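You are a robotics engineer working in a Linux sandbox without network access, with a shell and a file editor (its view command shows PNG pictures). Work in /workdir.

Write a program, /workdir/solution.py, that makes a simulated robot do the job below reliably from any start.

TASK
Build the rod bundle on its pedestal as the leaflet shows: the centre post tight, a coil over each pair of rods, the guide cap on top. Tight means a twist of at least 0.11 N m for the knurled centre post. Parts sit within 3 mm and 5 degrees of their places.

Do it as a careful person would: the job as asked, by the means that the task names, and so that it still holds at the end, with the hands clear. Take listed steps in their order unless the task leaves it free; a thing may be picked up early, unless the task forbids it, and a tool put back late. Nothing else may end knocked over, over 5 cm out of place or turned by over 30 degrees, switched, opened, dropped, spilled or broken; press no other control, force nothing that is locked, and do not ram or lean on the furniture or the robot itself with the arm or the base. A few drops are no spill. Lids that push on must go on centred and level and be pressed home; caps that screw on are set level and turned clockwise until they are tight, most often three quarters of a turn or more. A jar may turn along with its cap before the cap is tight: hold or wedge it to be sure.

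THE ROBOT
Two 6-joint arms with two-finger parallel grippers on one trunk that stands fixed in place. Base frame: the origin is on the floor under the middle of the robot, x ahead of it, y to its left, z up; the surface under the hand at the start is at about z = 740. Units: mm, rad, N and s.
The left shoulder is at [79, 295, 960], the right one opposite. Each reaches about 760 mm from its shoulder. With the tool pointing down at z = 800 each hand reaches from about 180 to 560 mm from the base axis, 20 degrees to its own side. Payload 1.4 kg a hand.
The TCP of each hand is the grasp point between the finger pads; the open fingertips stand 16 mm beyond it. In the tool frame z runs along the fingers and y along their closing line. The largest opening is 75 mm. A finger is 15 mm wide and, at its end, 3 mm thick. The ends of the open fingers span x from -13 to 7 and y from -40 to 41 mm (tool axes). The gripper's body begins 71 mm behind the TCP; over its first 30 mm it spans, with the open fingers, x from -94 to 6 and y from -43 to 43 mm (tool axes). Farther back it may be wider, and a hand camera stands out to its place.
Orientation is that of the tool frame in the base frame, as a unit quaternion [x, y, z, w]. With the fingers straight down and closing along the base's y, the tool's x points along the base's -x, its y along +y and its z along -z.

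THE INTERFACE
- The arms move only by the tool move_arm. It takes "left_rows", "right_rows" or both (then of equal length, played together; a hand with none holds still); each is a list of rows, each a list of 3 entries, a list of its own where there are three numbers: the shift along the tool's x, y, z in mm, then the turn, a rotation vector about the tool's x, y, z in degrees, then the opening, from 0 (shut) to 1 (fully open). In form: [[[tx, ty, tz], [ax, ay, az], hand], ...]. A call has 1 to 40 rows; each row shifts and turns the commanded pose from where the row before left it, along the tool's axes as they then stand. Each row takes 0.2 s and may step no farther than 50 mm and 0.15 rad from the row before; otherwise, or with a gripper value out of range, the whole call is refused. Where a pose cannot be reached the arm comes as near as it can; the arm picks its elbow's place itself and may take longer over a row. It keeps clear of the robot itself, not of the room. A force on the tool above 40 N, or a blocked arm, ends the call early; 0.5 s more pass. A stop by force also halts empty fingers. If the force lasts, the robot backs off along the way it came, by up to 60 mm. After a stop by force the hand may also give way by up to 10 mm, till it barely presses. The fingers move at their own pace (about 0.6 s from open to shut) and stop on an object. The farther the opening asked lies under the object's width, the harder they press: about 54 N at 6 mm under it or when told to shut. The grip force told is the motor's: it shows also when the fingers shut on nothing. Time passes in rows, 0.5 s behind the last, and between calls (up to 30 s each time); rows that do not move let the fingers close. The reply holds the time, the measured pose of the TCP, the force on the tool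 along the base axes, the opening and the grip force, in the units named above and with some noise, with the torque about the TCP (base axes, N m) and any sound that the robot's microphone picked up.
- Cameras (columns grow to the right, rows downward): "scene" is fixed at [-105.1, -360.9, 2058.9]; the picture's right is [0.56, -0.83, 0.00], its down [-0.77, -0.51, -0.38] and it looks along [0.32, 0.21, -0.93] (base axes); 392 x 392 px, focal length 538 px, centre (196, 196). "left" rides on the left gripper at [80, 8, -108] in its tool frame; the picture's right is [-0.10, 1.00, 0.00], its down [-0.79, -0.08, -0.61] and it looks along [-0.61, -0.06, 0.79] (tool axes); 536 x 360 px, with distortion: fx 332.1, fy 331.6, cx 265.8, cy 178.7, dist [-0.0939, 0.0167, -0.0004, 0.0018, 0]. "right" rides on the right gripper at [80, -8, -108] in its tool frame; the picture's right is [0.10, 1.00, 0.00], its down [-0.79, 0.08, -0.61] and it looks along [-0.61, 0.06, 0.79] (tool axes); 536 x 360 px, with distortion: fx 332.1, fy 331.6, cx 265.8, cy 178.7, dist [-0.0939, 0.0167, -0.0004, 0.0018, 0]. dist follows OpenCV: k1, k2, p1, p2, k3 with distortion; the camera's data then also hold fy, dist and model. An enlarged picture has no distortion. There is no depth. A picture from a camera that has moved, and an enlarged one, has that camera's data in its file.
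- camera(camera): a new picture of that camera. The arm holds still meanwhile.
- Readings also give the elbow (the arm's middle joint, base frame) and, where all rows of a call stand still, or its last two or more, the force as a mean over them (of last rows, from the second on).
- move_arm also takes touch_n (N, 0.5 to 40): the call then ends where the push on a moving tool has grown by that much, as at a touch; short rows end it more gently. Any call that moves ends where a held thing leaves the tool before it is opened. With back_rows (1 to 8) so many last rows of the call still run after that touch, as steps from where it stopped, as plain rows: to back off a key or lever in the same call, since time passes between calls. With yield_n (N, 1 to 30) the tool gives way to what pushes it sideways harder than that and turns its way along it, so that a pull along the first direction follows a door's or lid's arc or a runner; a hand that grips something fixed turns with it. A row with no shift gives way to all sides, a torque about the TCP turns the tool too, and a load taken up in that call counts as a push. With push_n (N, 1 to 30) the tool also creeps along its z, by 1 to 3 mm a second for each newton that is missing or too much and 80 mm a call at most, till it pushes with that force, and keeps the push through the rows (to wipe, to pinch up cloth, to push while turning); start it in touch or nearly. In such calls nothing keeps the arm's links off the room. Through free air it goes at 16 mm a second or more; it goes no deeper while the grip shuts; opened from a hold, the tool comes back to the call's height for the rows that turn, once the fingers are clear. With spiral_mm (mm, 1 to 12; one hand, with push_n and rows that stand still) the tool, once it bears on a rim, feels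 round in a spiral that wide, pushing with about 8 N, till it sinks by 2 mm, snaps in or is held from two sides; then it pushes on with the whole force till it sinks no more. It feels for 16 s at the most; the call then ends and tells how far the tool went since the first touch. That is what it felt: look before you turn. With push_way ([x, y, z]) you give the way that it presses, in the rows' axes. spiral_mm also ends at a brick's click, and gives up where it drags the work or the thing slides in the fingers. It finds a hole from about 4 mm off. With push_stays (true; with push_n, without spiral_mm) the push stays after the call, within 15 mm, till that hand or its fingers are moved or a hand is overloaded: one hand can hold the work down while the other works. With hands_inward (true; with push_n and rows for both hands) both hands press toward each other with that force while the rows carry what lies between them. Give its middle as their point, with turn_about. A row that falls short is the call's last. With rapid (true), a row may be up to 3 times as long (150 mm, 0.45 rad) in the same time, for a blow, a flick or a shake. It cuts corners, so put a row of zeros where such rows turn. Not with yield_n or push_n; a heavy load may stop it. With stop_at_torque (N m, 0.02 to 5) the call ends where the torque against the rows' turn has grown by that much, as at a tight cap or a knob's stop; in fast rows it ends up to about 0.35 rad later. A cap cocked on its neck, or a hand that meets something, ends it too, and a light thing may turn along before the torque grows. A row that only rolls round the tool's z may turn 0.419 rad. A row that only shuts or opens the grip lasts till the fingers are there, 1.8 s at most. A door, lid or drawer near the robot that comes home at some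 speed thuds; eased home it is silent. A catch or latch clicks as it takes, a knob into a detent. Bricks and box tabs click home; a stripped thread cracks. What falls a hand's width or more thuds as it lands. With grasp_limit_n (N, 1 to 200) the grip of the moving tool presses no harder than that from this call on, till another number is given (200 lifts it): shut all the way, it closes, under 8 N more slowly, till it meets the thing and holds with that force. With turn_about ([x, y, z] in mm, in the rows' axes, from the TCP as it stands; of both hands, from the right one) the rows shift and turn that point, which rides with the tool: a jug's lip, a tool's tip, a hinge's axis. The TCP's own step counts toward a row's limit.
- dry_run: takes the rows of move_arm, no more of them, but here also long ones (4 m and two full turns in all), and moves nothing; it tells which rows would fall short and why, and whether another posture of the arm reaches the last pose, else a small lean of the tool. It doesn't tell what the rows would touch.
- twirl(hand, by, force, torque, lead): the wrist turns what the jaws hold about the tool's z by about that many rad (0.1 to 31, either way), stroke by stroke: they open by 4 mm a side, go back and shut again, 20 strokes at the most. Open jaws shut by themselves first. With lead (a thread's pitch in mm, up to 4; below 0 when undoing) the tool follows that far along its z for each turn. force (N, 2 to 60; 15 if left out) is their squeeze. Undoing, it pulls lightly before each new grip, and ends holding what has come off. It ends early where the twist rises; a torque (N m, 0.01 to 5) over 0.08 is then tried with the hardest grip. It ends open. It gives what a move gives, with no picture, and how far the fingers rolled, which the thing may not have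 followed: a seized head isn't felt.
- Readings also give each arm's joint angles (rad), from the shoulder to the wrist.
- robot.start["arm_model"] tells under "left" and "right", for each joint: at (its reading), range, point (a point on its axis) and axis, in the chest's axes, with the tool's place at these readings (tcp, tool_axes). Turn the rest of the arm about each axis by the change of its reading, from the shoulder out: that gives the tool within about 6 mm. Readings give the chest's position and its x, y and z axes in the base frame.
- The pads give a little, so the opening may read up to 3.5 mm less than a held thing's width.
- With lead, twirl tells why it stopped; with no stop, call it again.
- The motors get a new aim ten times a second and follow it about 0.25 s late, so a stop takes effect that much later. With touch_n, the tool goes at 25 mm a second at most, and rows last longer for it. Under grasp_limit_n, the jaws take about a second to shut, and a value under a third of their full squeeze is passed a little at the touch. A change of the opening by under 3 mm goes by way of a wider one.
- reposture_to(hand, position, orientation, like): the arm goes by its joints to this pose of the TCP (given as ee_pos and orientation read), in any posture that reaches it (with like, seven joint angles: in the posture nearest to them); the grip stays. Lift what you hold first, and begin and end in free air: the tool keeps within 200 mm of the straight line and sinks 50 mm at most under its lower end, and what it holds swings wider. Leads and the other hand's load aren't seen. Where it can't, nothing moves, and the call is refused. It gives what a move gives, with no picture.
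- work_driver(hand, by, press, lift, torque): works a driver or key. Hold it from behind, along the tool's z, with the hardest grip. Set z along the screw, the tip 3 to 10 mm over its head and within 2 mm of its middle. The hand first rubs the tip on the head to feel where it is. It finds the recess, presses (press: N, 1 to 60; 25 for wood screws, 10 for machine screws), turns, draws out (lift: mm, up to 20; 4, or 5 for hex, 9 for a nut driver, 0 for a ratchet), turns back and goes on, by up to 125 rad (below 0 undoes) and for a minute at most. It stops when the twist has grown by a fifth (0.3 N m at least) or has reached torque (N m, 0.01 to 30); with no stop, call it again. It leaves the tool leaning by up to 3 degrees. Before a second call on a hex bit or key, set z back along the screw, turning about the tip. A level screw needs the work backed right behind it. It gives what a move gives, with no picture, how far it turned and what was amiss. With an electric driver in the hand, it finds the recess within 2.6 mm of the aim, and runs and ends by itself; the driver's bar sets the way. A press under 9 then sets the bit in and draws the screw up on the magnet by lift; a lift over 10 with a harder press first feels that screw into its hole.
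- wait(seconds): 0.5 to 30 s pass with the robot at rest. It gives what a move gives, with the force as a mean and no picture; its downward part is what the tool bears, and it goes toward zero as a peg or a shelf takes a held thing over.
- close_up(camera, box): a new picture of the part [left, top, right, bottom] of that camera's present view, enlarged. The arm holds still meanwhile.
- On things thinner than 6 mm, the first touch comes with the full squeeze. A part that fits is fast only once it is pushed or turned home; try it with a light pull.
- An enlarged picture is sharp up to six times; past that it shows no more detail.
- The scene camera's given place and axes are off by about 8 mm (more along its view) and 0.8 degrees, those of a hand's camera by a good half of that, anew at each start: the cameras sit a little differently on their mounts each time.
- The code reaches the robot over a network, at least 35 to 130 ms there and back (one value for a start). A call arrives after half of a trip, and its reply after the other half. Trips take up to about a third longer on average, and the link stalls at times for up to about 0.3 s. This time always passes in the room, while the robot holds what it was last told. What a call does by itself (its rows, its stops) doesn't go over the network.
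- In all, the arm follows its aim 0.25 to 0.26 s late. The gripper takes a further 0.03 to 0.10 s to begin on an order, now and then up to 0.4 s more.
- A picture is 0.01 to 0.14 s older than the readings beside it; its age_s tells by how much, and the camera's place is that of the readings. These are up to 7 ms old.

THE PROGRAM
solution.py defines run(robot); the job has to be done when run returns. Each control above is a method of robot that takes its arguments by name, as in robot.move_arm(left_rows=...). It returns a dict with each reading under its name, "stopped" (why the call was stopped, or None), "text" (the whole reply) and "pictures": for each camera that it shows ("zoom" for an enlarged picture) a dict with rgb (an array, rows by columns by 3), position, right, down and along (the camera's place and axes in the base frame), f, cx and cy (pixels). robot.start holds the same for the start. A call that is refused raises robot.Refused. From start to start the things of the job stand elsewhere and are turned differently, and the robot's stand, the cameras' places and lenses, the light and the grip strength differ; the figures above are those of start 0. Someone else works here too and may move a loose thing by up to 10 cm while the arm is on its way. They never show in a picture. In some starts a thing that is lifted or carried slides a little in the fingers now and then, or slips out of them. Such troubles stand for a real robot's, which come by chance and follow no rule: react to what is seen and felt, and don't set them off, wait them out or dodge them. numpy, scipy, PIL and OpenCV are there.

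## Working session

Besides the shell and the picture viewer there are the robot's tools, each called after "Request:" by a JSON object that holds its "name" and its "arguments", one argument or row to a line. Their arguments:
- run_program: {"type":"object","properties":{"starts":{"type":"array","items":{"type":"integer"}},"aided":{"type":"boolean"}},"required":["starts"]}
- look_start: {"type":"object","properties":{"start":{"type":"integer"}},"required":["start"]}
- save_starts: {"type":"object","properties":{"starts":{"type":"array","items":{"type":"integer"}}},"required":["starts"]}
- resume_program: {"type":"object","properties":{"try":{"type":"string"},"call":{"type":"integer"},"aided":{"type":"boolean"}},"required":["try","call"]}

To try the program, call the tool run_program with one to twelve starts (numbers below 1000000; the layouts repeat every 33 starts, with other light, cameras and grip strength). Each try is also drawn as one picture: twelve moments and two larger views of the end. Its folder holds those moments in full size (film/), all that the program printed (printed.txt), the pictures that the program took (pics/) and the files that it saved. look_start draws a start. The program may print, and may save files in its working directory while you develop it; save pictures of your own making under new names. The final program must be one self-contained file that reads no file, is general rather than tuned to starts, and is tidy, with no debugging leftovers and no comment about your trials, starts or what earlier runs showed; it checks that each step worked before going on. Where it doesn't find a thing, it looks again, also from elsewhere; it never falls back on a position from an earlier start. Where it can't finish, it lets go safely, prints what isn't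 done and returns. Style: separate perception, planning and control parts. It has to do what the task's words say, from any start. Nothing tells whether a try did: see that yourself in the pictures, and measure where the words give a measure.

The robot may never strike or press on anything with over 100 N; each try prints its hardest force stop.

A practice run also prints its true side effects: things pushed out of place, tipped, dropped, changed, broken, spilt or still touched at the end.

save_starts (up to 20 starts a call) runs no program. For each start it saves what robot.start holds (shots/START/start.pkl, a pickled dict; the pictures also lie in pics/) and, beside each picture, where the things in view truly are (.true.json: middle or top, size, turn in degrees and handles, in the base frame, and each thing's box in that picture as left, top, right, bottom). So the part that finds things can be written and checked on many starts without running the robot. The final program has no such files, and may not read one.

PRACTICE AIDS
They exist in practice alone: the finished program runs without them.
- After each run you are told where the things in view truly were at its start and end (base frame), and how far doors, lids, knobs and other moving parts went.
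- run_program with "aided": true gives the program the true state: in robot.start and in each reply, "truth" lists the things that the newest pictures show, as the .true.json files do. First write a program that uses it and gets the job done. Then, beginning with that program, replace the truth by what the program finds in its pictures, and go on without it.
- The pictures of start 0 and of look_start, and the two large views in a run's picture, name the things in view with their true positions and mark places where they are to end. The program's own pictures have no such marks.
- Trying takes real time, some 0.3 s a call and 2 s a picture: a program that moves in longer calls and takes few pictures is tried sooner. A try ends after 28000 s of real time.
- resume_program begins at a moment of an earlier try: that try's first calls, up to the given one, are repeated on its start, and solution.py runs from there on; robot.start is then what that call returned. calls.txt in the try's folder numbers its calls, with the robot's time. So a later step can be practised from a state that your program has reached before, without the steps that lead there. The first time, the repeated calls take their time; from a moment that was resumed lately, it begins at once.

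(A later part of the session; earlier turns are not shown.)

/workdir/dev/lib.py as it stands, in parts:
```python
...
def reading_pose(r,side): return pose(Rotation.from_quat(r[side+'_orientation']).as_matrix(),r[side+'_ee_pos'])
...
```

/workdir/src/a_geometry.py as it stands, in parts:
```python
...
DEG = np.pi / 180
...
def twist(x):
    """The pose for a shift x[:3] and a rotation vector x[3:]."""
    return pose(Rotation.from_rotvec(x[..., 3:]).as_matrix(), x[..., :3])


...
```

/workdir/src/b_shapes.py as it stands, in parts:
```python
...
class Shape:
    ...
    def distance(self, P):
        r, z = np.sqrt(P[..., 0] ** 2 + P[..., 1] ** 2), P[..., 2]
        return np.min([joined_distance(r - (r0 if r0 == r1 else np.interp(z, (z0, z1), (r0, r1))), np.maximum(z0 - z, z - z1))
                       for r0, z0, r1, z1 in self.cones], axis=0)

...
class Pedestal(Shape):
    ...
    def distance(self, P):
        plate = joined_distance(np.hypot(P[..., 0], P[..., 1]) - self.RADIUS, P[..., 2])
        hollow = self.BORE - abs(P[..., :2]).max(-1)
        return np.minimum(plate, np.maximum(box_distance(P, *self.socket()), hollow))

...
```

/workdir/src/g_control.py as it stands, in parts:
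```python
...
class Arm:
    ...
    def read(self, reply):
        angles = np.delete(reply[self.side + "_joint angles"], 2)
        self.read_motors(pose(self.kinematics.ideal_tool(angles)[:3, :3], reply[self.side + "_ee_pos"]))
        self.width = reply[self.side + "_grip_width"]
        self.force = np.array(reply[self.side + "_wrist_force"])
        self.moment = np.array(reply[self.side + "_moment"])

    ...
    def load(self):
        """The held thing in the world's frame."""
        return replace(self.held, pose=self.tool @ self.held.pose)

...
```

```bash
cd /workdir; sed -n 331,660p src/h_job.py; cat dev/hooks.py; cat dev/m2.py; cat dev/m6.py
```

```text
        self.scene.things.remove(part)
        arm.held, arm.gripped = pinched(shape, inverse(arm.tool) @ part.pose, grasp.frame), arm.width
        arm.relax()
        arm.bearing = shape.weight
        arm.straight(rise(LIFT) @ arm.tool)

    # ---- fitting a part
    def line_up(self, arm, seat):
        """Looks at the held part and its seat.  Gives the view, the seat as seen, and how far its mouth lies aside."""
        points = np.vstack([*arm.load.pieces(), circle(40, seat.mouth, 12), circle(40, seat.mouth - 30 * UP, 12)])
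        view = arm.look((points.min(0) + points.max(0)) / 2, 0.75 * distance(points.min(0), points.max(0)))
        self.check_hold(arm, view)
        base = seat.base and self.see(view, seat.base, 1.5, 0.5)
        seen = replace(seat, base=base) if base and base.score > 0.5 and base.found > 25 else seat
        leans = []
        for rod in seat.rods:
            upright = seen.pose @ inverse(seat.pose) @ shift(rod.pose[:3, 3])
            fit = fit_edges(self.among(view, rod), Thing(ROD, upright, spread(upright, 0.7, (1.5, 1.5, 0.1))))
            note("tip", self.among(view, rod), fit, fit.top - apply(upright, UP * ROD.LENGTH))
            if fit.score > 0.5 and fit.found > 12:
                leans.append(fit.top - apply(upright, UP * ROD.LENGTH))
        return view, seen, np.mean(leans or [np.zeros(3)], axis=0) * (1, 1, 0)

    def rod_foot(self, arm, view, mouth):
        """Where a rod that was pressed down stands, and whether that is plainly beside the hole."""
        foot, end = arm.load.pose[:3, 3], foot_on(view, arm.load.pose, mouth[2])
        note("foot", None if end is None else end - mouth, foot - mouth)
        if end is None:
            return None, False
        beside = distance(end, mouth) > (4.5 if foot[2] < mouth[2] - 7 else 2.3)
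        if beside and 10 < distance(end, foot) < 30:
            swung = apply(inverse(arm.tool), end + 4 * unit(foot - end))
            arm.held = replace(arm.held, pose=with_foot_at(arm.held.pose, swung))
            note("grounded", view, arm.load, end - foot)
        away = unit((mouth - view.eye) * (1, 1, 0))
        if distance(end, mouth) < 4.5 and -2.3 < (end - mouth) @ away < 0.5:
            # A rod just beyond the hole can't be told from the hole, and seems to end at its near rim.
            end = end + (3 - (end - mouth) @ away) * away
        return end, beside

    def enter(self, arm, seat):
        """Pecks with the held part until it sinks into its seat; a look at each miss corrects the aim.

        Gives the seat as it was last seen and the pose of the tool for it, or nothing."""
        before, is_rod = arm.load, seat.shape is ROD
        view, seen, aside = self.line_up(arm, seat)
        aim = shift(aside) @ rise(seat.entry) @ seen.pose @ inverse(arm.held.pose)
        lowest = aim[2, 3] - 10
        arm.anchor()
        for peck in range(self.PECKS):
            if distance(arm.load.middle, before.middle) > 5 or angle_between(arm.load.pose[:3, 2], before.pose[:3, 2]) > 4 * DEG:
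                break
            arm.peck(aim)
            note("peck", arm.load.pose[:3, 3] - (rise(seat.entry) @ seen.pose)[:3, 3], arm.force)
            before = arm.load
            if is_rod or seen.depth(arm.load) < 2.5:
                view, seen, aside = self.line_up(arm, seat)
            in_air = seen.depth(arm.load) < -2.5 and arm.tool[2, 3] < aim[2, 3] - 3
            end, beside = self.rod_foot(arm, view, seen.mouth) if is_rod and not in_air else (None, False)
            if not beside and (-2 if is_rod else 2.5) < seen.depth(arm.load) < self.INSIDE:
                arm.straight(rise(-10.0) @ aim)
                note("more", arm.load.pose[:3, 3] - (rise(seat.entry) @ seen.pose)[:3, 3], arm.force)
                before = arm.load
                if is_rod or seen.depth(arm.load) < self.INSIDE:
                    view, seen, aside = self.line_up(arm, seat)
            foot = apply(arm.load.pose, seat.shape.foot)
            miss = ((foot if end is None else end) - seen.mouth - aside) * (1, 1, 0)
            centred = seat.shape is POST and np.linalg.norm(miss) < 1.3
            if not beside and seen.depth(arm.load) > self.INSIDE - 1.5 * centred:
                return seen, shift(-aside / 2) @ rise(-seat.entry) @ aim
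            if in_air:
                aim = rise(max(-4.0, lowest - aim[2, 3])) @ aim
            stray = 0.7 * np.sqrt(max(peck - 1, 0)) * turn("z", 2.4 * peck)[:3, 0]
            yaw = untwist(inverse(arm.load.pose) @ seen.pose)[5]
            note("miss", miss, yaw / DEG, beside, in_air)
            aim = shift(stray - miss) @ turned_about(aim, turn("z", yaw), foot)
        return None, None

    def sink(self, arm, seat, goal, drop):
        """Lowers a part that has entered its seat, down to where it is let go; tells whether it got there."""
        arm.bearing = seat.shape.weight if drop else arm.bearing
        start = max(seat.entry - 8, drop)
        for level in np.linspace(start, drop, int(np.ceil((start - drop) / 35)) + 1)[1:]:
            arm.straight(rise(level) @ goal, 7.0)
            note("sink", arm.load.pose[:3, 3] - seat.pose[:3, 3], level, arm.force)
            if seat.height(arm.load) > level + min(0.4 * (seat.entry - level), 9):
                return False
        if seat.shape is CAP:
            arm.bearing = CAP.weight
            arm.settle(rise(2.0) @ goal, 0.9, PAD, 3)
            arm.straight(rise(-2.5) @ arm.kinematics.tool(arm.wanted))
            note("centred", arm.load.pose[:3, 3] - seat.pose[:3, 3], arm.force)
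        return True

    def place(self, arm, seat):
        """Puts the held part into a seat and lets it go."""
        for attempt in range(3):
            held, drop, cost = plan_seating(self.scene, arm, seat)
            if not np.isfinite(cost):
                raise Setback(f"the {seat.shape.name} can't be fitted as it is held")
            arm.held = held
            note("place", seat.shape.name, seat.pose[:3, 3], drop, cost)
            arm.travel(self.scene, arm.kinematics.joints(rise(seat.entry + HOVER) @ seat.pose @ inverse(held.pose)))
            seen, goal = self.enter(arm, seat)
            if seen and self.sink(arm, seen, goal, drop):
                break
            arm.bearing = seat.shape.weight
            arm.straight(rise(max(seat.entry + HOVER - seat.height(arm.load), 0.0)) @ arm.kinematics.tool(arm.wanted))
        else:
            raise Setback(f"the {seat.shape.name} doesn't go in")
        arm.relax()
        arm.held = None
        arm.set_opening(arm.width + 1 + RELEASE)
        arm.anchor()
        self.presume(seat)
        arm.straight(rise(seat.clear_height(drop) - drop) @ arm.tool)

    def presume(self, seat):
        """Counts a part as being in a seat."""
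        seat.part = Thing(seat.shape, seat.pose, spread(seat.pose, 1.0, 1.0), inspected=True,
                          fitted=seat in self.seats[seat.shape])
        self.scene.things.append(seat.part)

    def lay_down(self, arm, onward=()):
        """Puts the held part on the table in whatever way it sits in the fingers."""
        goal = plan_laying_down(self.scene, arm, onward)
        arm.travel(self.scene, arm.kinematics.joints(rise(LIFT) @ goal))
        arm.anchor()
        arm.straight(goal, 6.0)
        self.scene.lose(arm.load)
        arm.held, arm.bearing = None, 0.0
        arm.set_opening(arm.width + 1 + RELEASE)
        arm.straight(rise(LIFT) @ goal)

    def deliver(self, seat):
        """Brings a part to a seat, if need be by way of a resting place; gives the arm that put it there."""
        for _ in range(4):
            if not any(arm.held for arm in self.arms):
                self.take(*self.choose(seat))
            arm = next(arm for arm in self.arms if arm.held)
            hold = [Grasp(0.0, arm, inverse(arm.held.pose), arm.width, arm.width)]
            onward = that_seat(self.scene, all_grasps(self.arms, seat.shape), seat)
            way, goal = plan_delivery(self.scene, hold, onward, seat)
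            if way.arm is None:
                self.lay_down(arm, onward)
                continue
            self.place(arm, goal)
            if goal is seat:
                return arm
        raise Setback(f"the {seat.shape.name} can't be brought to its place")

    def verify(self, seat, arm=None):
        """Makes sure that a part sits in its seat, first from where the arm that has worked on it stands."""
        seat.doubt()
        if arm and not seat.shape.limits:
            self.confirm(arm, self.aligned(arm.look(seat.part.middle, 190)), seat)
        if self.review([seat], arm):
            self.scene.lose(seat.part)
            seat.part = None
            raise Setback(f"the {seat.shape.name} isn't in its place")

    def correct(self, seat):
        """Pushes a part that has come to rest askew or off the middle, until it sits well."""
        extra = 0.0
        for _ in range(4 if seat.shape.limits else 0):
            push, before = plan_correction(self.scene, self.arms, seat, extra), seat.part.pieces()[0]
            if push is None or push.arm is None:
                return
            self.push(push, seat.part)
            self.verify(seat, push.arm)
            extra = extra + 1.2 if distance(seat.part.pieces()[0], before).max() < 1 else 0.0

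    def fit(self, seat):
        self.verify(seat, None if seat.part else self.deliver(seat))
        self.correct(seat)

    # ---- tightening the post
    def tighten(self, arm, post):
        """Turns the post by small steps with the hardest grip; tells whether the twist rose to TIGHT."""
        arm.set_opening(0, grasp_limit_n=200)
        arm.relax()
        twists = [0.0]
        while len(twists) < 14 and np.mean(twists[-2:]) < self.TIGHT:
            turned = turned_about(arm.kinematics.tool(arm.wanted), turn("z", -3 * DEG), post.middle)
            arm.follow([arm.kinematics.joints(turned)], rest=2, may_stop=True)
            twists.append(arm.moment[2])
        note("tighten", np.array(twists) * 100)
        arm.relax()
        arm.set_opening(POST.LOOSE)
        return np.mean(twists[-2:]) >= self.TIGHT

    def screw_down(self, seat):
        """Turns the post, stroke by stroke, until it is tight; gives the arm that did it."""
        post = seat.part
        arm, tools = plan_stroke(self.scene, self.arms, post)
        note("stroke", arm.side, len(tools))
        self.take_over(arm)
        arm.travel(self.scene, arm.kinematics.joints(rise(LIFT) @ tools[0]), POST.LOOSE)
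        arm.anchor()
        arm.straight(tools[0])
        start, turns, tight, stroke = seat.place[2, 3], 0.0, False, tools
        while turns < 7 and not tight:
            arm.settle(stroke[0], 2.0, PAD, 2)
            arm.set_opening(0, grasp_limit_n=20)
            if abs(arm.width + 1 - POST.grips[0].width) > 3:
                arm.set_opening(POST.LOOSE)
                raise Setback("the fingers missed the post")
            reply = arm.follow(arm.kinematics.joints(rise(-3.0) @ stroke[2::2]), rest=2, rapid=True, stop_at_torque=0.08,
                               may_stop=True)
            reached = int(np.argmin(angle_between(tools[:, :3, 1], arm.tool[:3, 1])))
            turns += max(reached, 10) * STROKE_STEP / 360
            note("turn", turns, reply["stopped"] is not None, arm.width, arm.moment * 100)
            seat.place = rise(max(start - turns * POST.LEAD, COLLAR.HUB))
            post.pose, stroke = seat.pose, rise(seat.place[2, 3] - start) @ tools
            arm.relax()
            arm.set_opening(POST.LOOSE)
            arm.anchor()
            arm.follow(arm.kinematics.joints(stroke[:reached + 1:2][::-1]), rapid=True)
            if reply["stopped"] or start - turns * POST.LEAD < COLLAR.HUB - 0.4:
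                arm.settle(stroke[0], 1.5, PAD, 2)
                tight = self.tighten(arm, post)
        arm.anchor()
        arm.straight(rise(LIFT) @ arm.tool)
        if not tight:
            raise Setback("the post doesn't get tight")
        seat.place = rise(COLLAR.HUB)
        post.pose = seat.pose
        return arm

    def screw_on(self, seat):
        if seat.part is None:
            seat.place = rise(COLLAR.HUB + POST.THREAD)
        self.fit(seat)
        arm = self.screw_down(seat)
        self.verify(seat, arm)
        self.seats[COLLAR][0].doubt()
        self.review(self.seats[COLLAR], arm)

    # ---- setbacks
    def recover(self, seat):
        """Finds out whether the hands still hold what they took.  What slipped over its seat may be in it."""
        for arm in self.arms:
            arm.anchor()
            if arm.held is not None:
                arm.follow([], rest=2)
                if not arm.holds:
                    self.scene.lose(arm.load)
                    if seat and distance(arm.load.middle[:2], seat.pose[:2, 3]) < 20:
                        self.presume(seat)
                    arm.held, arm.bearing = None, 0.0

    def persist(self, step, *seats):
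        """Does a step, for a seat if one is given, and tries it anew after a setback."""
        self.ways, reason = [], None
        for arm in self.arms:
            arm.shunned = []
        for _ in range(self.TRIES):
            try:
                if reason:
                    self.recover(*seats or [None])
                return step(*seats)
            except (Setback, np.linalg.LinAlgError) as setback:
                reason = str(setback)
                print(f"Setback: {reason}")
                for arm in self.arms:
                    arm.shunned.append(arm.goal)
        raise Unfinished(reason)

    def leave(self):
        """Sets down what a hand still holds, and takes both hands away."""
        for arm in self.arms:
            if arm.holds:
                self.lay_down(arm)
        for arm in sorted(self.arms, key=lambda arm: abs(arm.tool[1, 3])):
            self.park(arm)

    # ---- the leaflet's steps
    def mount(self, shape):
        self.seats[shape] = plan_seats(self.scene, self.arms, shape)
        for seat in self.seats[shape]:
            self.persist(self.screw_on if shape is POST else self.fit, seat)

    def look_over(self):
        """Checks that the parts with a loose fit still sit well, now that all are on."""
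        seats = self.seats[COIL] + self.seats[CAP]
        for seat in seats:
            seat.doubt()
        if self.review(seats):
            raise Unfinished("a part isn't seen in its place")
        for seat in seats:
            self.correct(seat)
            note("final", seat.shape.name, seat.offset, seat.skew / DEG)
        if any(np.linalg.norm(seat.offset) > 3 or abs(seat.skew) > 5 * DEG for seat in seats):
            raise Unfinished("a part doesn't sit well")


def run(robot):
    job = Job(robot)
    steps = [("finding the parts", job.persist, job.prepare)]
    steps += [(f"fitting the {shape.name}" + "s" * (shape.count > 1), job.mount, shape)
              for shape in (COLLAR, POST, ROD, COIL, CAP)]
    steps += [("the last check", job.persist, job.look_over)]
    try:
        while steps:
            _, step, argument = steps[0]
            step(argument)
            steps.pop(0)
        print("The rod bundle is built.")
    except Exception as failure:
        print(f"Stopped: {failure}.  Not done: {', '.join(name for name, *_ in steps)}.")
    try:
        job.persist(job.leave)
    except Unfinished as failure:
        print(f"The hands could not be taken away: {failure}.")

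# ---------------- development only
import pickle, time, traceback, sys, io, zlib, base64
np.set_printoptions(precision=2,suppress=True,linewidth=200)
class Tap:
    def __init__(s,robot): s.robot=robot; s.Refused=robot.Refused; s.start=robot.start; s.n=0; s.log=[]; s.truth={}; s.t=0; s.see(robot.start)
    def see(s,r):
        s.t=r.get('t',s.t)
        if 'truth' in r: s.last_truth=r['truth']
    def __getattr__(s,name):
        if name.startswith('_') or name in('last_truth',): raise AttributeError(name)
        def call(**kw):
            s.n+=1; t=time.time(); r=getattr(s.robot,name)(**kw); s.see(r); SPENT[name]=SPENT.get(name,0)+round(time.time()-t,2)
            r['real']=time.time()-t; s.log.append((name,kw,r))
            if r.get('stopped') or 'short' in r.get('text','') or (name!='close_up' and set(kw)-{'left_rows','right_rows'} and VERBOSE): print(f'   [{s.n}] {name}',{k:v for k,v in kw.items() if 'rows' not in k},'STOP:',r.get('stopped'),'|',' / '.join(l for l in r['text'].split('\n') if not l.startswith(('left_','right_','chest','t:')))[:400])
            return r
        return call
VERBOSE=False; SPENT={}
NOTES=[]
class _P(pickle.Pickler):
    def persistent_id(s,o):
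        if isinstance(o,Tap): return 'robot'
        for n in('PEDESTAL','RACK','LEAFLET','COLLAR','POST','ROD','COIL','CAP'):
            if o is globals()[n]: return n
        if isinstance(o,type) and globals().get(o.__name__) is o and o.__module__==Job.__module__: return o.__name__
    def reducer_override(s,o):
        if not isinstance(o,type) and type(o).__module__==Job.__module__ and hasattr(o,'__dict__') and not callable(o):
            d=o.__dict__
            if isinstance(o,View): d=dict(d,image=d['image'].astype(np.float16))
            return (object.__new__,(type(o),),d)
        return NotImplemented
def dumps(o):
    f=io.BytesIO(); _P(f).dump(o); return f.getvalue()
def loads(b,robot=None):
    class U(pickle.Unpickler):
        def persistent_load(s,p): return robot if p=='robot' else globals()[p]
    return U(io.BytesIO(b)).load()
def _fix(s,d):
    s.__dict__.update(d); s.image=s.image.astype(np.float32)
View.__setstate__=_fix
View.__copy__=lambda s:(lambda o:(o.__dict__.update(s.__dict__),o)[1])(object.__new__(View))
def save(name,o): open(name,'wb').write(dumps(o))
def note(tag,*a):
    out=[]
    for x in a:
        if isinstance(x,View): NOTES.append((tag,ROBOT.n,x,next((y for y in a if isinstance(y,Thing)),None),[y for y in a if isinstance(y,tuple)]))
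        elif isinstance(x,tuple): pass
        elif isinstance(x,Thing): out.append(f'{x.shape.name} {x.middle.round(1)} tilt {x.tilt/DEG:.1f} sc {x.score:.2f}/{x.found}')
        elif isinstance(x,Grasp):
            z=x.frame[:3,2]; out.append(f'{x.arm.side} cost {x.cost:.1f} w {x.width:.0f}/{x.opening:.0f} pitch {np.arctan2(np.hypot(z[0],z[1]),-z[2])/DEG*(1 if x.frame[2,0]<=0 else -1):.0f} h {apply(x.frame,PAD)[2]:.0f}')
        elif isinstance(x,np.ndarray) and x.shape==(6,): out.append(str(np.r_[x[:3],x[3:]/DEG].round(1)))
        elif isinstance(x,np.ndarray): out.append(str(x.round(1)))
        elif isinstance(x,float): out.append(f'{x:.2f}')
        else: out.append(str(x))
    print(f'[{ROBOT.n} {ROBOT.t:.0f}s] {tag}:',' '.join(out))
def finish(robot,t0):
    save('notes.pkl',NOTES); pickle.dump((robot.start,[(n,k,{a:b for a,b in r.items() if a!='pictures'}) for n,k,r in robot.log]),open('log.pkl','wb'))
    print('real',round(time.time()-t0),'sim',robot.t,'calls',robot.n,{k:round(v) for k,v in SPENT.items()})
def begin(robot,resume=None):
    global ROBOT
    ROBOT=robot=Tap(robot)
    if resume:
        robot.n,job=loads(open(resume,'rb').read(),robot)
        return robot,job
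    return robot,Job(robot)
def checkpoint(job): save(f'job_{ROBOT.n}.pkl',(ROBOT.n,job)); print('checkpoint',ROBOT.n)
def rest(job,shapes=None):
    for shape in shapes or (COLLAR,POST,ROD,COIL,CAP):
        if shape not in job.seats: job.seats[shape]=plan_seats(job.scene,job.arms,shape)
        for seat in job.seats[shape]:
            if seat.part is None:
                job.persist(job.screw_on if shape is POST else job.fit,seat); checkpoint(job)
    job.persist(job.look_over)
    job.persist(job.leave)
    print('BUILT')
def inject(drops):
    """drops: {(shape name, number of the carry): share of the way}"""
    travel,take,count,todo=Arm.travel,Job.take,{},[]
    def taking(job,grasp,part):
        take(job,grasp,part); k=count[part.shape.name]=count.get(part.shape.name,0)+1
        todo[:]=[drops[part.shape.name,k]] if (part.shape.name,k) in drops else []
    def dropping(arm,scene,goal,opening=None):
        if todo and arm.held is not None:
            f=todo.pop()
            T=arm.kinematics.tool(arm.joints+(goal-arm.joints)*f); top=max(T[2,3],arm.tool[2,3],arm.kinematics.tool(goal)[2,3]+(25 if 0.4<f<1 else 0))
            if f>0: travel(arm,scene,arm.kinematics.joints(rise(top-T[2,3])@T))
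            arm.set_opening(arm.width+8); arm.set_opening(0); note('DROPPED',f,arm.load)
            raise Stopped('dropped on purpose')
        travel(arm,scene,goal,opening)
    Arm.travel,Job.take=dropping,taking
def run(robot):
    t0=time.time(); robot,job=begin(robot)
    try:
        job.persist(job.prepare); checkpoint(job)
        for t in job.scene.things:
            if t.shape is not ROD: note('stock',t)
        rest(job)
    except Exception: traceback.print_exc(file=sys.stdout)
    finish(robot,t0)
def run(robot):
    t0=time.time(); robot,job=begin(robot,'/workdir/runs/030_start71/job_74.pkl')
    inject({('rod',2):0.5,('rod',6):0.85,('coil',2):0.6})
    Job.INSIDE=3.5; recover=Job.recover
    def rec(job,seat): Job.INSIDE=5.0; recover(job,seat)
    Job.recover=rec
    try:
        rest(job)
    except Exception: traceback.print_exc(file=sys.stdout)
    finish(robot,t0)
```

```bash
cd /workdir; grep -v " see: \| tip: \| held: \|confirm" runs/031_start71/printed.txt | cut -c1-170 | awk -F'[][ ]' '{n=$2+0; if ((n>=205 && n<=300) || $0 ~ /Setback/) print}' | head -120; cat dev/show.py
```

```text
Setback: dropped on purpose
[205 353s] peck: [1.5 2.9 0.1] [-4.2 -1.   6.5]
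[206 353s] foot: [2.9 5.7 0. ] [2.2 5.  1.3]
[206 353s] miss: [2.9 5.7 0. ] -0.65 True False
[207 355s] peck: [-0.5 -0.7 -8.1] [-2.3  0.9  1.5]
[208 355s] foot: [-1.2 -1.3  0. ] [ 0.8  0.8 -9.7]
[209 356s] sink: [0.9 0.9 8.2] 8.00 [0.7 0.7 1.4]
checkpoint 213
[217 369s] search: 
[220 377s] search: 
[222 383s] search: 
[223 391s] grasp: left cost 10.9 w 7/31 pitch 50 h 64 rod [467.7 167.9 812. ] tilt 0.0 sc 0.00/0
[225 394s] above: rod [465.2 167.  809.2] tilt 0.7 sc 0.90/60 [-1.8 -0.6 -2.8  0.2 -0.6  0. ]
[230 401s] closed: 3.16 0.20 [-1.8  0.9  0.5 -0.1 -0.2  0.2]
Setback: the fingers missed the rod
[231 402s] grasp: left cost 10.9 w 7/31 pitch 50 h 64 rod [510.9 176.4 811.9] tilt 0.0 sc 0.00/0
[233 408s] above: rod [517.8 173.4 811.6] tilt 0.5 sc 0.49/42 [ 7.1 -2.4 -0.3  0.5 -0.2 -0. ]
Setback: the rod isn't seen where it was
[235 417s] rack: rack [513.7  99.2 757.1] tilt 0.0 sc 0.88/79
[235 417s] grasp: left cost 10.6 w 7/31 pitch 50 h 64 rod [481.7 151.3 810. ] tilt 0.0 sc 0.00/0
[237 424s] above: rod [481.7 151.7 808.2] tilt 0.3 sc 0.86/71 [-0.2  0.6 -1.8  0.2  0.1  0. ]
[240 427s] closed: 1.45 6.60 [ 1.3  0.4  0.4  0.1 -0.2  0. ]
[242 430s] place: rod [ 507.5 -101.2  785.9] 8 7.52
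[245 439s] peck: [ -1.1   2.  -10.5] [ 1.7 -0.7  2.2]
[246 439s] foot: [-0.7  1.9  0. ] [ -0.2  -1.3 -10. ]
[247 440s] sink: [-0.4 -1.2  6.5] 8.00 [ 2.  -1.1  1.8]
checkpoint 251
[254 450s] search: 
[256 454s] search: 
[261 471s] stray1: rod [427.8 -12.1 784.4] tilt 44.2 sc 0.42/26
[261 471s] stray2: rod [427.8 -12.1 784.4] tilt 44.2 sc 0.42/26
Setback: the rod isn't where it was
[264 483s] search: 
[266 485s] search: 
[268 487s] search: 
[268 487s] grasp: left cost 11.4 w 7/31 pitch 50 h 64 rod [525.  159.2 810. ] tilt 0.0 sc 0.00/0
[270 494s] above: rod [524.4 161.8 808.2] tilt 1.9 sc 0.95/79 [ 0.1  0.8 -1.8 -1.7 -0.7 -0. ]
[273 497s] closed: 1.62 6.60 [ 0.3 -0.7 -0.4 -0.2  0.4 -0.2]
[275 500s] place: rod [ 468.7 -138.7  785.5] 0 8.30
[278 510s] peck: [-0.1 -3.  -1.4] [ 1.8 -5.4  6.3]
[279 510s] foot: [-1.3 -1.7  0. ] [ 0.1 -1.8  0.1]
[280 511s] more: [ -0.8  -1.5 -14.6] [ 0.8 -0.8  0.9]
[282 512s] sink: [1.2 0.  1.4] 0.00 [-0.3  0.2  2.4]
checkpoint 286
[289 523s] search: 
[292 531s] search: 
[295 539s] search: 
[300 557s] stray1: rod [472.8 -20.  776.2] tilt 120.1 sc 0.21/17
[300 557s] stray2: rod [472.8 -20.  776.2] tilt 120.1 sc 0.21/17
Setback: the rod isn't where it was
Setback: dropped on purpose
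Setback: the rod isn't where it was
Setback: no rod is to be seen
Setback: no rod is to be seen
Setback: no rod is to be seen
Setback: no rod is to be seen
Setback: no rod is to be seen
Setback: no rod is to be seen
exec(open('/workdir/dev/lib.py').read())
N=loads(open(sys.argv[1]+'/notes.pkl','rb').read())
if len(sys.argv)>2:
    lo,hi=map(int,sys.argv[2].split('-')); N=[n for n in N if lo<=n[1]<=hi]
if len(sys.argv)>3: N=[n for n in N if n[0] in sys.argv[3].split(',')]
sheet([label(draw(v,th,1.),f'{n} {tag} {th.score if th else 0:.2f}') for tag,n,v,th,*_ in N[:12]],3)
```

```bash
cd /workdir; cat dev/lib.py; cat dev/tr.py; python dev/show.py runs/031_start71 222-238
```

```text
import glob,pickle,sys,time,os,json
for _f in sorted(glob.glob('/workdir/src/*.py')): exec(compile(open(_f).read(),_f,'exec'))
np.set_printoptions(precision=2,suppress=True,linewidth=220)
def draw(v,th,sc=1.5,gam=.7,im=None):
    if im is None:
        im=cv2.resize((255*(np.clip(v.image,0,255)/255.)**gam).astype('uint8'),None,fx=sc,fy=sc,interpolation=cv2.INTER_CUBIC)
        cs,_=cv2.findContours(cv2.resize(v.hidden,None,fx=sc,fy=sc,interpolation=cv2.INTER_NEAREST),cv2.RETR_LIST,cv2.CHAIN_APPROX_NONE); cv2.drawContours(im,cs,-1,(90,90,255),1)
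    if th is None: return im
    E=visible_edges(v,th.shape,th.pose)
    if len(E)==0: return im
    q,n,w=match_edges(v,th.pose,E,3); p=v.project(apply(th.pose,E[:,:3])); e=((q-p)*n).sum(1)
    for p,e,w in zip(p,e,w): cv2.circle(im,tuple(int(x) for x in (p+.5)*sc),1,(0,255,0) if abs(e)<1.2 and w>.3 else (255,0,0),-1)
    return im
def label(im,t,at=(4,14)): cv2.putText(im,t,at,cv2.FONT_HERSHEY_SIMPLEX,.45,(255,255,0),1); return im
def sheet(ims,cols,out='v/a.png'):
    h=max(i.shape[0] for i in ims);w=max(i.shape[1] for i in ims); W=np.zeros((h*((len(ims)+cols-1)//cols),w*cols,3),'uint8')
    for j,i in enumerate(ims): W[j//cols*h:j//cols*h+i.shape[0],j%cols*w:j%cols*w+i.shape[1]]=i
    cv2.imwrite(out,W[:,:,::-1])
def learn(make,p,data,rounds=4,fixed=(),sig=1.):
    """make(p,D)->shape; data: dicts v,th(prior). shared dimensions"""
    names=list(p)
    for rnd in range(rounds):
        H=np.diag([1e9 if n in fixed else sig**-2 for n in names]);b=np.zeros(len(p))
        for D in data:
            v=D['v']; M=make(p,D); th=fit_edges(v,Thing(M,D['th'].pose,D['cov'])); D['th']=th; T=th.pose; c=apply(inverse(T),v.eye)
            E0=M.edges(c); Ev=visible_edges(v,M,T)
            if len(Ev)<12: continue
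            vis=(abs(E0[:,None,:3]-Ev[None,:,:3]).sum(2)<1e-9).any(1)
            q,n,w=match_edges(v,T,E0[vis],5 if rnd<rounds-2 else 3)
            res=lambda T,E:((q-v.project(apply(T,E[vis][:,:3])))*n).sum(1)
            e=res(T,E0); Es=[make({**p,k:p[k]+1e-4},D).edges(c) for k in names]
            if any(len(E)!=len(E0) for E in Es): continue
            Jp=np.array([(res(T,E)-e)/1e-4 for E in Es]).T; Jt=np.array([(res(T@twist(1e-5*x),E0)-e)/1e-5 for x in np.eye(6)]).T
            W=np.sqrt(w/(1+(e/(3 if rnd<rounds-2 else 1.2))**2)**2); Jp*=W[:,None];Jt*=W[:,None];e=e*W
            K=np.linalg.solve(Jt.T@Jt+np.linalg.inv(D['cov']),Jt.T@Jp); H+=Jp.T@Jp-Jp.T@Jt@K; b-=Jp.T@e-K.T@(Jt.T@e)
        p={k:p[k]+x for k,x in zip(names,np.linalg.solve(H,b))}
    print({k:round(float(x),2) for k,x in p.items()},'score',np.mean([D['th'].score for D in data]).round(3)); return p
def sub(cls):
    def make(p,D=None):
        s=cls.__new__(cls); s.__dict__.update(p); s.__init__(); return s
    return make
def reading_pose(r,side): return pose(Rotation.from_quat(r[side+'_orientation']).as_matrix(),r[side+'_ee_pos'])
exec(open('/workdir/dev/hooks.py').read())
import pickle,sys,numpy as np
start,log=pickle.load(open(sys.argv[1]+'/log.pkl','rb')); name=sys.argv[2]; off=int(sys.argv[3]) if len(sys.argv)>3 else 0
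for i,(n,k,r) in enumerate(log):
    if 'truth' in r:
        T=r['truth']
        if isinstance(T,dict): T=[t for v in T.values() for t in (v['things'] if isinstance(v,dict) else v)]
        out=[f"{np.round(t['centre'],1)} y{t['yaw']} t{t.get('tilt')}" for t in T if name in t['name']]
        if out: print(off+i+1,round(r.get('t',0)),' | '.join(out))
```

View /workdir/v/a.png

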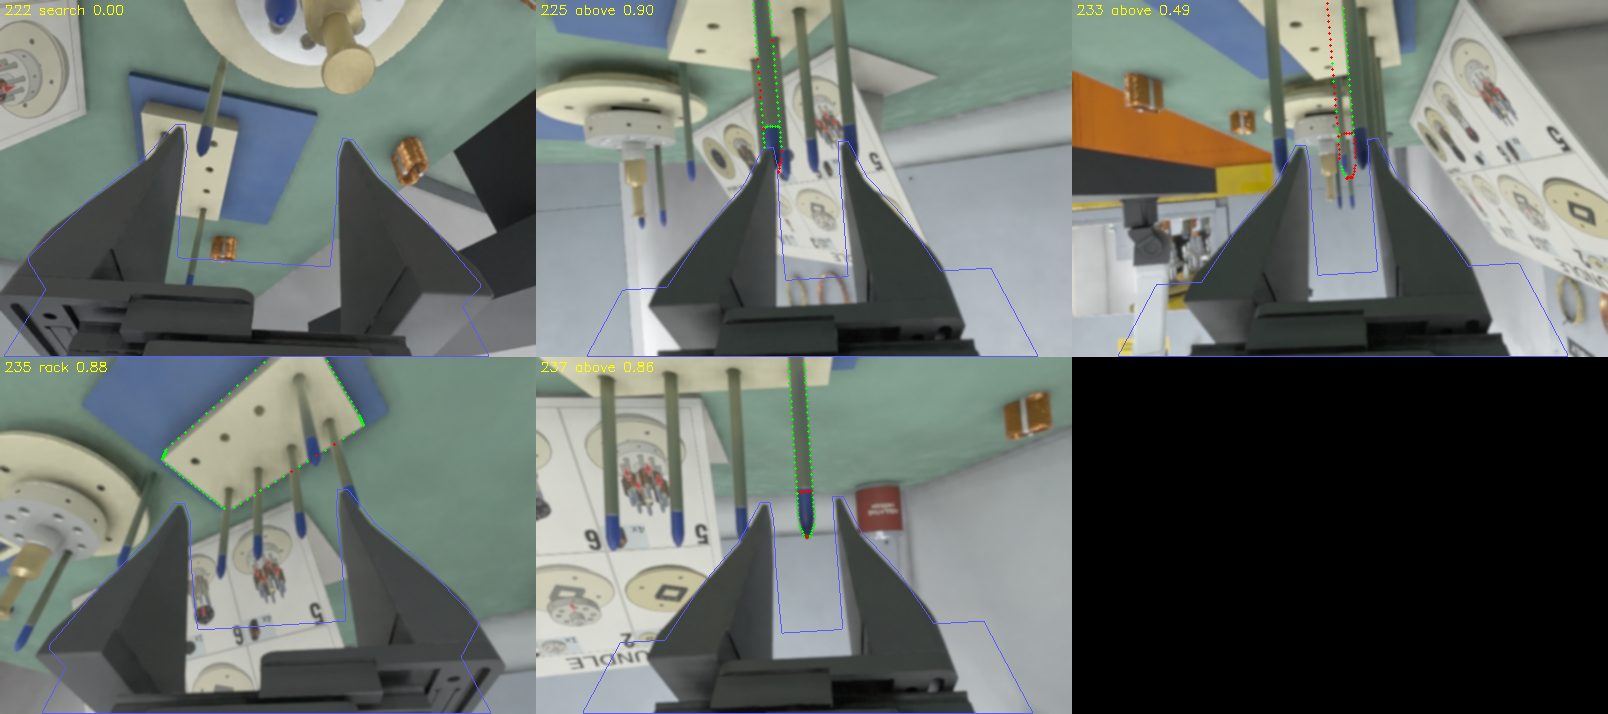

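```bash
cd /workdir; cat > dev/q8.py <<'E'
import pickle,sys,numpy as np
np.set_printoptions(precision=2,suppress=True,linewidth=220)
start,log=pickle.load(open(sys.argv[1]+'/log.pkl','rb')); off=int(sys.argv[2]); lo,hi=map(int,sys.argv[3].split('-')); side=sys.argv[4]
for i,(n,k,r) in enumerate(log):
    c=off+i+1
    if lo<=c<=hi:
        rows={a:len(b) for a,b in k.items() if 'rows' in a}
        print(c,n,rows,round(r.get('t',0),1),np.array(r.get(side+'_ee_pos',[])),np.array(r.get(side+'_wrist_force',[])),np.array(r.get(side+'_joint angles',[])),r.get(side+'_grip_width'),r.get('stopped'))
        T=r.get('truth',[])
        if len(sys.argv)>5:
            print('      ',' | '.join(f"{t['name']} {np.round(t['centre'],1)} y{t['yaw']} t{t.get('tilt')}" for t in T if any(s in t['name'] for s in sys.argv[5].split(','))))
E
python dev/q8.py runs/031_start71 74 219-236 left board,rack,rod
```

```text
219 move_arm {'right_rows': 15} 377.4 [ 315.1  365.6 1027.7] [1.9 0.4 1.3] [-0.26 -0.09  0.    1.71  1.26  1.56 -0.01] 74.8 None
       rod collar [ 480. -110.  805.] y-91.0 t0 | blue-tipped rod [467. 169. 810.] y-79.0 t0 | blue-tipped rod [ 489. -139.  846.] y-107.0 t0 | blue-tipped rod [507. -22. 800.] y-94.0 t0 | blue-tipped rod [ 508. -121.  846.] y-18.0 t0 | blue-tipped rod [510. 177. 810.] y-79.0 t0 | blue-tipped rod [517. 140. 810.] y-79.0 t0 | blue-tipped rod [525. 103. 810.] y-79.0 t0 | blue-tipped rod [532.  66. 810.] y-79.0 t0 | collar board [ 451. -308.  749.] y-90.0 t0
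220 close_up {} 0 [] [] [] None None
       rod collar [ 480. -110.  805.] y-91.0 t0 | blue-tipped rod [467. 169. 810.] y-79.0 t0 | blue-tipped rod [ 489. -139.  846.] y-107.0 t0 | blue-tipped rod [507. -22. 800.] y-94.0 t0 | blue-tipped rod [ 508. -121.  846.] y-18.0 t0 | blue-tipped rod [510. 177. 810.] y-79.0 t0 | blue-tipped rod [517. 140. 810.] y-79.0 t0 | blue-tipped rod [525. 103. 810.] y-79.0 t0 | blue-tipped rod [532.  66. 810.] y-79.0 t0 | collar board [ 451. -308.  749.] y-90.0 t0
221 move_arm {'right_rows': 18} 382.9 [ 315.   365.7 1027.6] [2.  0.  1.7] [-0.26 -0.09  0.    1.71  1.26  1.56 -0.01] 74.8 None
       rod collar [ 480. -110.  805.] y-91.0 t0 | blue-tipped rod [467. 169. 810.] y-79.0 t0 | blue-tipped rod [ 489. -139.  846.] y-107.0 t0 | blue-tipped rod [507. -22. 800.] y-94.0 t0 | blue-tipped rod [ 508. -121.  846.] y-18.0 t0 | blue-tipped rod [510. 177. 810.] y-79.0 t0 | blue-tipped rod [517. 140. 810.] y-79.0 t0 | blue-tipped rod [525. 103. 810.] y-79.0 t0 | blue-tipped rod [532.  66. 810.] y-79.0 t0
222 close_up {} 0 [] [] [] None None
       rod collar [ 480. -110.  805.] y-91.0 t0 | blue-tipped rod [467. 169. 810.] y-79.0 t0 | blue-tipped rod [ 489. -139.  846.] y-107.0 t0 | blue-tipped rod [507. -22. 800.] y-94.0 t0 | blue-tipped rod [ 508. -121.  846.] y-18.0 t0 | blue-tipped rod [510. 177. 810.] y-79.0 t0 | blue-tipped rod [517. 140. 810.] y-79.0 t0 | blue-tipped rod [525. 103. 810.] y-79.0 t0 | blue-tipped rod [532.  66. 810.] y-79.0 t0
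223 move_arm {'right_rows': 25} 391.4 [ 315.2  365.7 1027.3] [1.5 0.  1.7] [-0.26 -0.09  0.    1.71  1.26  1.56 -0.01] 74.8 None
       rod collar [ 480. -110.  805.] y-91.0 t0 | blue-tipped rod [467. 169. 810.] y-79.0 t0 | blue-tipped rod [ 489. -139.  846.] y-107.0 t0 | blue-tipped rod [507. -22. 800.] y-94.0 t0 | blue-tipped rod [ 508. -121.  846.] y-18.0 t0 | blue-tipped rod [510. 177. 810.] y-79.0 t0 | blue-tipped rod [517. 140. 810.] y-79.0 t0 | blue-tipped rod [525. 103. 810.] y-79.0 t0 | blue-tipped rod [532.  66. 810.] y-79.0 t0 | collar board [ 451. -308.  749.] y-90.0 t0
224 move_arm {'left_rows': 10} 394.0 [473.3 176.9 878.1] [-1.7  4.   5. ] [ 0.18  0.23  0.    2.22 -0.13  1.16 -0.43] 31.6 None
       rod collar [ 480. -110.  805.] y-91.0 t0 | blue-tipped rod [470. 164. 810.] y-81.0 t7 | blue-tipped rod [ 489. -139.  846.] y-107.0 t0 | blue-tipped rod [507. -22. 800.] y-94.0 t0 | blue-tipped rod [ 508. -121.  846.] y-18.0 t0 | blue-tipped rod [510. 177. 810.] y-79.0 t0 | blue-tipped rod [517. 140. 810.] y-79.0 t0 | blue-tipped rod [525. 103. 810.] y-79.0 t0 | blue-tipped rod [532.  66. 810.] y-79.0 t0 | rod board [472. 112. 753.] y-79.0 t0
225 close_up {} 0 [] [] [] None None
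       rod collar [ 480. -110.  805.] y-91.0 t0 | blue-tipped rod [470. 164. 810.] y-82.0 t7 | blue-tipped rod [ 489. -139.  846.] y-107.0 t0 | blue-tipped rod [507. -22. 800.] y-94.0 t0 | blue-tipped rod [ 508. -121.  846.] y-18.0 t0 | blue-tipped rod [510. 177. 810.] y-79.0 t0 | blue-tipped rod [517. 140. 810.] y-79.0 t0 | blue-tipped rod [525. 103. 810.] y-79.0 t0 | blue-tipped rod [532.  66. 810.] y-79.0 t0 | rod board [472. 112. 753.] y-79.0 t0
226 move_arm {'left_rows': 4} 395.7 [467.5 156.1 846.4] [ 1.4 -0.5 -0.4] [ 0.22  0.32  0.    2.29 -0.33  1.14 -0.44] 31.6 None
       rod collar [ 480. -110.  805.] y-91.0 t0 | blue-tipped rod [482. 153. 810.] y-91.0 t2 | blue-tipped rod [ 489. -139.  846.] y-107.0 t0 | blue-tipped rod [507. -22. 800.] y-94.0 t0 | blue-tipped rod [ 508. -121.  846.] y-18.0 t0 | blue-tipped rod [527. 158. 810.] y-80.0 t2 | blue-tipped rod [534. 121. 810.] y-80.0 t2 | blue-tipped rod [540.  83. 810.] y-80.0 t2 | blue-tipped rod [547.  46. 810.] y-80.0 t2 | rod board [487.  94. 753.] y-80.0 t0
227 move_arm {'left_rows': 4} 397.1 [455.  158.  816.5] [-0.3  0.4  1.6] [ 0.22  0.39  0.    2.32 -0.36  1.14 -0.44] 31.6 None
       rod collar [ 480. -110.  805.] y-91.0 t0 | blue-tipped rod [482. 151. 810.] y-91.0 t0 | blue-tipped rod [ 489. -139.  846.] y-107.0 t0 | blue-tipped rod [507. -22. 800.] y-94.0 t0 | blue-tipped rod [ 508. -121.  846.] y-18.0 t0 | blue-tipped rod [525. 159. 810.] y-80.0 t0 | blue-tipped rod [532. 122. 810.] y-80.0 t0 | blue-tipped rod [540.  83. 810.] y-80.0 t2 | blue-tipped rod [546.  46. 810.] y-80.0 t1 | rod board [487.  94. 753.] y-80.0 t0
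228 move_arm {'left_rows': 4} 398.7 [461.3 171.5 819.1] [-2.5 -0.4 -1.4] [ 0.19  0.38  0.    2.31 -0.35  1.16 -0.44] 31.6 None
       rod collar [ 480. -110.  805.] y-91.0 t0 | blue-tipped rod [482. 151. 810.] y-91.0 t0 | blue-tipped rod [ 489. -139.  846.] y-107.0 t0 | blue-tipped rod [507. -22. 800.] y-94.0 t0 | blue-tipped rod [ 508. -121.  846.] y-18.0 t0 | blue-tipped rod [525. 159. 810.] y-80.0 t0 | blue-tipped rod [532. 122. 810.] y-80.0 t0 | blue-tipped rod [539.  85. 810.] y-80.0 t0 | blue-tipped rod [546.  47. 810.] y-80.0 t0 | rod board [487.  94. 753.] y-80.0 t0
229 move_arm {'left_rows': 2} 399.6 [466.  167.4 824.3] [ 2.9 -0.2 -2.4] [ 0.2   0.38  0.    2.3  -0.36  1.15 -0.44] 31.6 None
       rod collar [ 480. -110.  805.] y-91.0 t0 | blue-tipped rod [482. 151. 810.] y-91.0 t0 | blue-tipped rod [ 489. -139.  846.] y-107.0 t0 | blue-tipped rod [507. -22. 800.] y-94.0 t0 | blue-tipped rod [ 508. -121.  846.] y-18.0 t0 | blue-tipped rod [525. 159. 810.] y-80.0 t0 | blue-tipped rod [532. 122. 810.] y-80.0 t0 | blue-tipped rod [539.  85. 810.] y-80.0 t0 | blue-tipped rod [546.  47. 810.] y-80.0 t0 | rod board [487.  94. 753.] y-80.0 t0
230 move_arm {'left_rows': 1} 400.6 [464.9 166.4 824.2] [ 1.1 -1.  -2.1] [ 0.2   0.38  0.    2.3  -0.36  1.16 -0.44] 0.2 None
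       rod collar [ 480. -110.  805.] y-91.0 t0 | blue-tipped rod [482. 151. 810.] y-91.0 t0 | blue-tipped rod [ 489. -139.  846.] y-107.0 t0 | blue-tipped rod [507. -22. 800.] y-94.0 t0 | blue-tipped rod [ 508. -121.  846.] y-18.0 t0 | blue-tipped rod [525. 159. 810.] y-80.0 t0 | blue-tipped rod [532. 122. 810.] y-80.0 t0 | blue-tipped rod [539.  85. 810.] y-80.0 t0 | blue-tipped rod [546.  47. 810.] y-80.0 t0 | rod board [487.  94. 753.] y-80.0 t0
231 move_arm {'left_rows': 1} 401.6 [465.  166.7 824.3] [ 1.7  0.  -2.1] [ 0.2   0.38  0.    2.3  -0.36  1.16 -0.44] 30.9 None
       rod collar [ 480. -110.  805.] y-91.0 t0 | blue-tipped rod [482. 151. 810.] y-91.0 t0 | blue-tipped rod [ 489. -139.  846.] y-107.0 t0 | blue-tipped rod [507. -22. 800.] y-94.0 t0 | blue-tipped rod [ 508. -121.  846.] y-18.0 t0 | blue-tipped rod [525. 159. 810.] y-80.0 t0 | blue-tipped rod [532. 122. 810.] y-80.0 t0 | blue-tipped rod [539.  85. 810.] y-80.0 t0 | blue-tipped rod [546.  47. 810.] y-80.0 t0 | rod board [487.  94. 753.] y-80.0 t0
232 move_arm {'left_rows': 19} 408.4 [515.5 177.2 871.8] [0.7 0.3 1.3] [ 0.06  0.74  0.    1.34  0.95  0.71 -1.5 ] 30.9 None
       rod collar [ 480. -110.  805.] y-91.0 t0 | blue-tipped rod [482. 151. 810.] y-91.0 t0 | blue-tipped rod [ 489. -139.  846.] y-107.0 t0 | blue-tipped rod [507. -22. 800.] y-94.0 t0 | blue-tipped rod [ 508. -121.  846.] y-18.0 t0 | blue-tipped rod [525. 159. 810.] y-80.0 t0 | blue-tipped rod [532. 122. 810.] y-80.0 t0 | blue-tipped rod [539.  85. 810.] y-80.0 t0 | blue-tipped rod [546.  47. 810.] y-80.0 t0 | rod board [487.  94. 753.] y-80.0 t0
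233 close_up {} 0 [] [] [] None None
       rod collar [ 480. -110.  805.] y-91.0 t0 | blue-tipped rod [482. 151. 810.] y-91.0 t0 | blue-tipped rod [ 489. -139.  846.] y-107.0 t0 | blue-tipped rod [507. -22. 800.] y-94.0 t0 | blue-tipped rod [ 508. -121.  846.] y-18.0 t0 | blue-tipped rod [525. 159. 810.] y-80.0 t0 | blue-tipped rod [532. 122. 810.] y-80.0 t0 | blue-tipped rod [539.  85. 810.] y-80.0 t0 | blue-tipped rod [546.  47. 810.] y-80.0 t0 | rod board [487.  94. 753.] y-80.0 t0
234 move_arm {'left_rows': 19} 416.7 [476.5 119.  907.8] [ 7.1 -2.7  1.6] [ 0.42  0.71  0.    1.13  1.08  1.59 -0.01] 74.8 None
       rod collar [ 480. -110.  805.] y-91.0 t0 | blue-tipped rod [482. 151. 810.] y-91.0 t0 | blue-tipped rod [ 489. -139.  846.] y-107.0 t0 | blue-tipped rod [507. -22. 800.] y-94.0 t0 | blue-tipped rod [ 508. -121.  846.] y-18.0 t0 | blue-tipped rod [525. 159. 810.] y-80.0 t0 | blue-tipped rod [532. 122. 810.] y-80.0 t0 | blue-tipped rod [539.  85. 810.] y-80.0 t0 | blue-tipped rod [546.  47. 810.] y-80.0 t0 | rod board [487.  94. 753.] y-80.0 t0
235 close_up {} 0 [] [] [] None None
       rod collar [ 480. -110.  805.] y-91.0 t0 | blue-tipped rod [482. 151. 810.] y-91.0 t0 | blue-tipped rod [ 489. -139.  846.] y-107.0 t0 | blue-tipped rod [507. -22. 800.] y-94.0 t0 | blue-tipped rod [ 508. -121.  846.] y-18.0 t0 | blue-tipped rod [525. 159. 810.] y-80.0 t0 | blue-tipped rod [532. 122. 810.] y-80.0 t0 | blue-tipped rod [539.  85. 810.] y-80.0 t0 | blue-tipped rod [546.  47. 810.] y-80.0 t0 | rod board [487.  94. 753.] y-80.0 t0
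236 move_arm {'left_rows': 14} 423.7 [477.2 144.2 872.4] [ 1.1 -0.1  1.8] [0.52 0.35 0.   2.06 0.01 2.15 0.55] 31.3 None
       rod collar [ 480. -110.  805.] y-91.0 t0 | blue-tipped rod [482. 151. 810.] y-91.0 t0 | blue-tipped rod [ 489. -139.  846.] y-107.0 t0 | blue-tipped rod [507. -22. 800.] y-94.0 t0 | blue-tipped rod [ 508. -121.  846.] y-18.0 t0 | blue-tipped rod [525. 159. 810.] y-80.0 t0 | blue-tipped rod [532. 122. 810.] y-80.0 t0 | blue-tipped rod [539.  85. 810.] y-80.0 t0 | blue-tipped rod [546.  47. 810.] y-80.0 t0 | rod board [487.  94. 753.] y-80.0 t0
```

```bash
cd /workdir; cat > dev/q9.py <<'E'
exec(open('/workdir/dev/lib.py').read())
for run in sys.argv[1:]:
    start,log=pickle.load(open(run+'/log.pkl','rb')); out=[]
    last={s:reading_pose(start,s) for s in('left','right')}
    for i,(n,k,r) in enumerate(log):
        if n!='move_arm': continue
        for s in last:
            now=reading_pose(r,s)
            if s+'_rows' in k and not r['stopped'] and 'short' not in r['text']:
                T=last[s]
                for t,a,_ in k[s+'_rows']: T=T@twist(np.r_[t,np.array(a)*DEG])
                L=distance(last[s][:3,3],now[:3,3])
                if len(k[s+'_rows'])>7 and L>100 and set(k)=={s+'_rows'}: out.append((distance(T[:3,3],now[:3,3]),i+1,L,*(now[:3,3]-T[:3,3])))
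            last[s]=now
    out=np.array(out); print(run,len(out),np.percentile(out[:,0],(50,90,97,100))); print(out[np.argsort(-out[:,0])[:4]])
E
python dev/q9.py runs/031_start71 runs/030_start84 runs/030_start91 runs/029_start66
```

```text
runs/031_start71 144 [ 5.42 10.12 16.98 21.26]
[[ 21.26 100.   224.5    3.23   3.6   20.7 ]
 [ 20.5  150.   287.93  10.27  10.42  14.35]
 [ 18.65 293.   199.12   3.12  -0.64  18.38]
 [ 18.33 262.   186.49  -0.17  -1.34  18.28]]
runs/030_start84 55 [ 6.44 11.96 13.24 15.06]
[[ 15.06  72.   122.77   3.03   6.45  13.27]
 [ 13.45  64.   266.23   7.53  -4.42  10.23]
 [ 13.11 375.   137.23   1.76  -0.58  12.98]
 [ 12.59  83.   154.09   0.96   2.87  12.23]]
runs/030_start91 53 [ 6.62 15.52 17.09 18.  ]
[[ 18.   289.   206.58   3.02  -0.24  17.74]
 [ 17.56 261.   259.29   0.62   0.89  17.52]
 [ 16.72 223.   223.65   1.45   1.94  16.54]
 [ 15.98 241.   268.83   2.37   1.04  15.77]]
runs/029_start66 53 [ 5.4  10.45 12.44 12.91]
[[ 12.91 217.   195.7    1.92  -0.07  12.76]
 [ 12.69 180.   176.93  -0.12  -1.22  12.63]
 [ 12.24 286.   251.96   1.16  -0.37  12.18]
 [ 11.47 198.   230.31  -0.76   0.76  11.42]]
```

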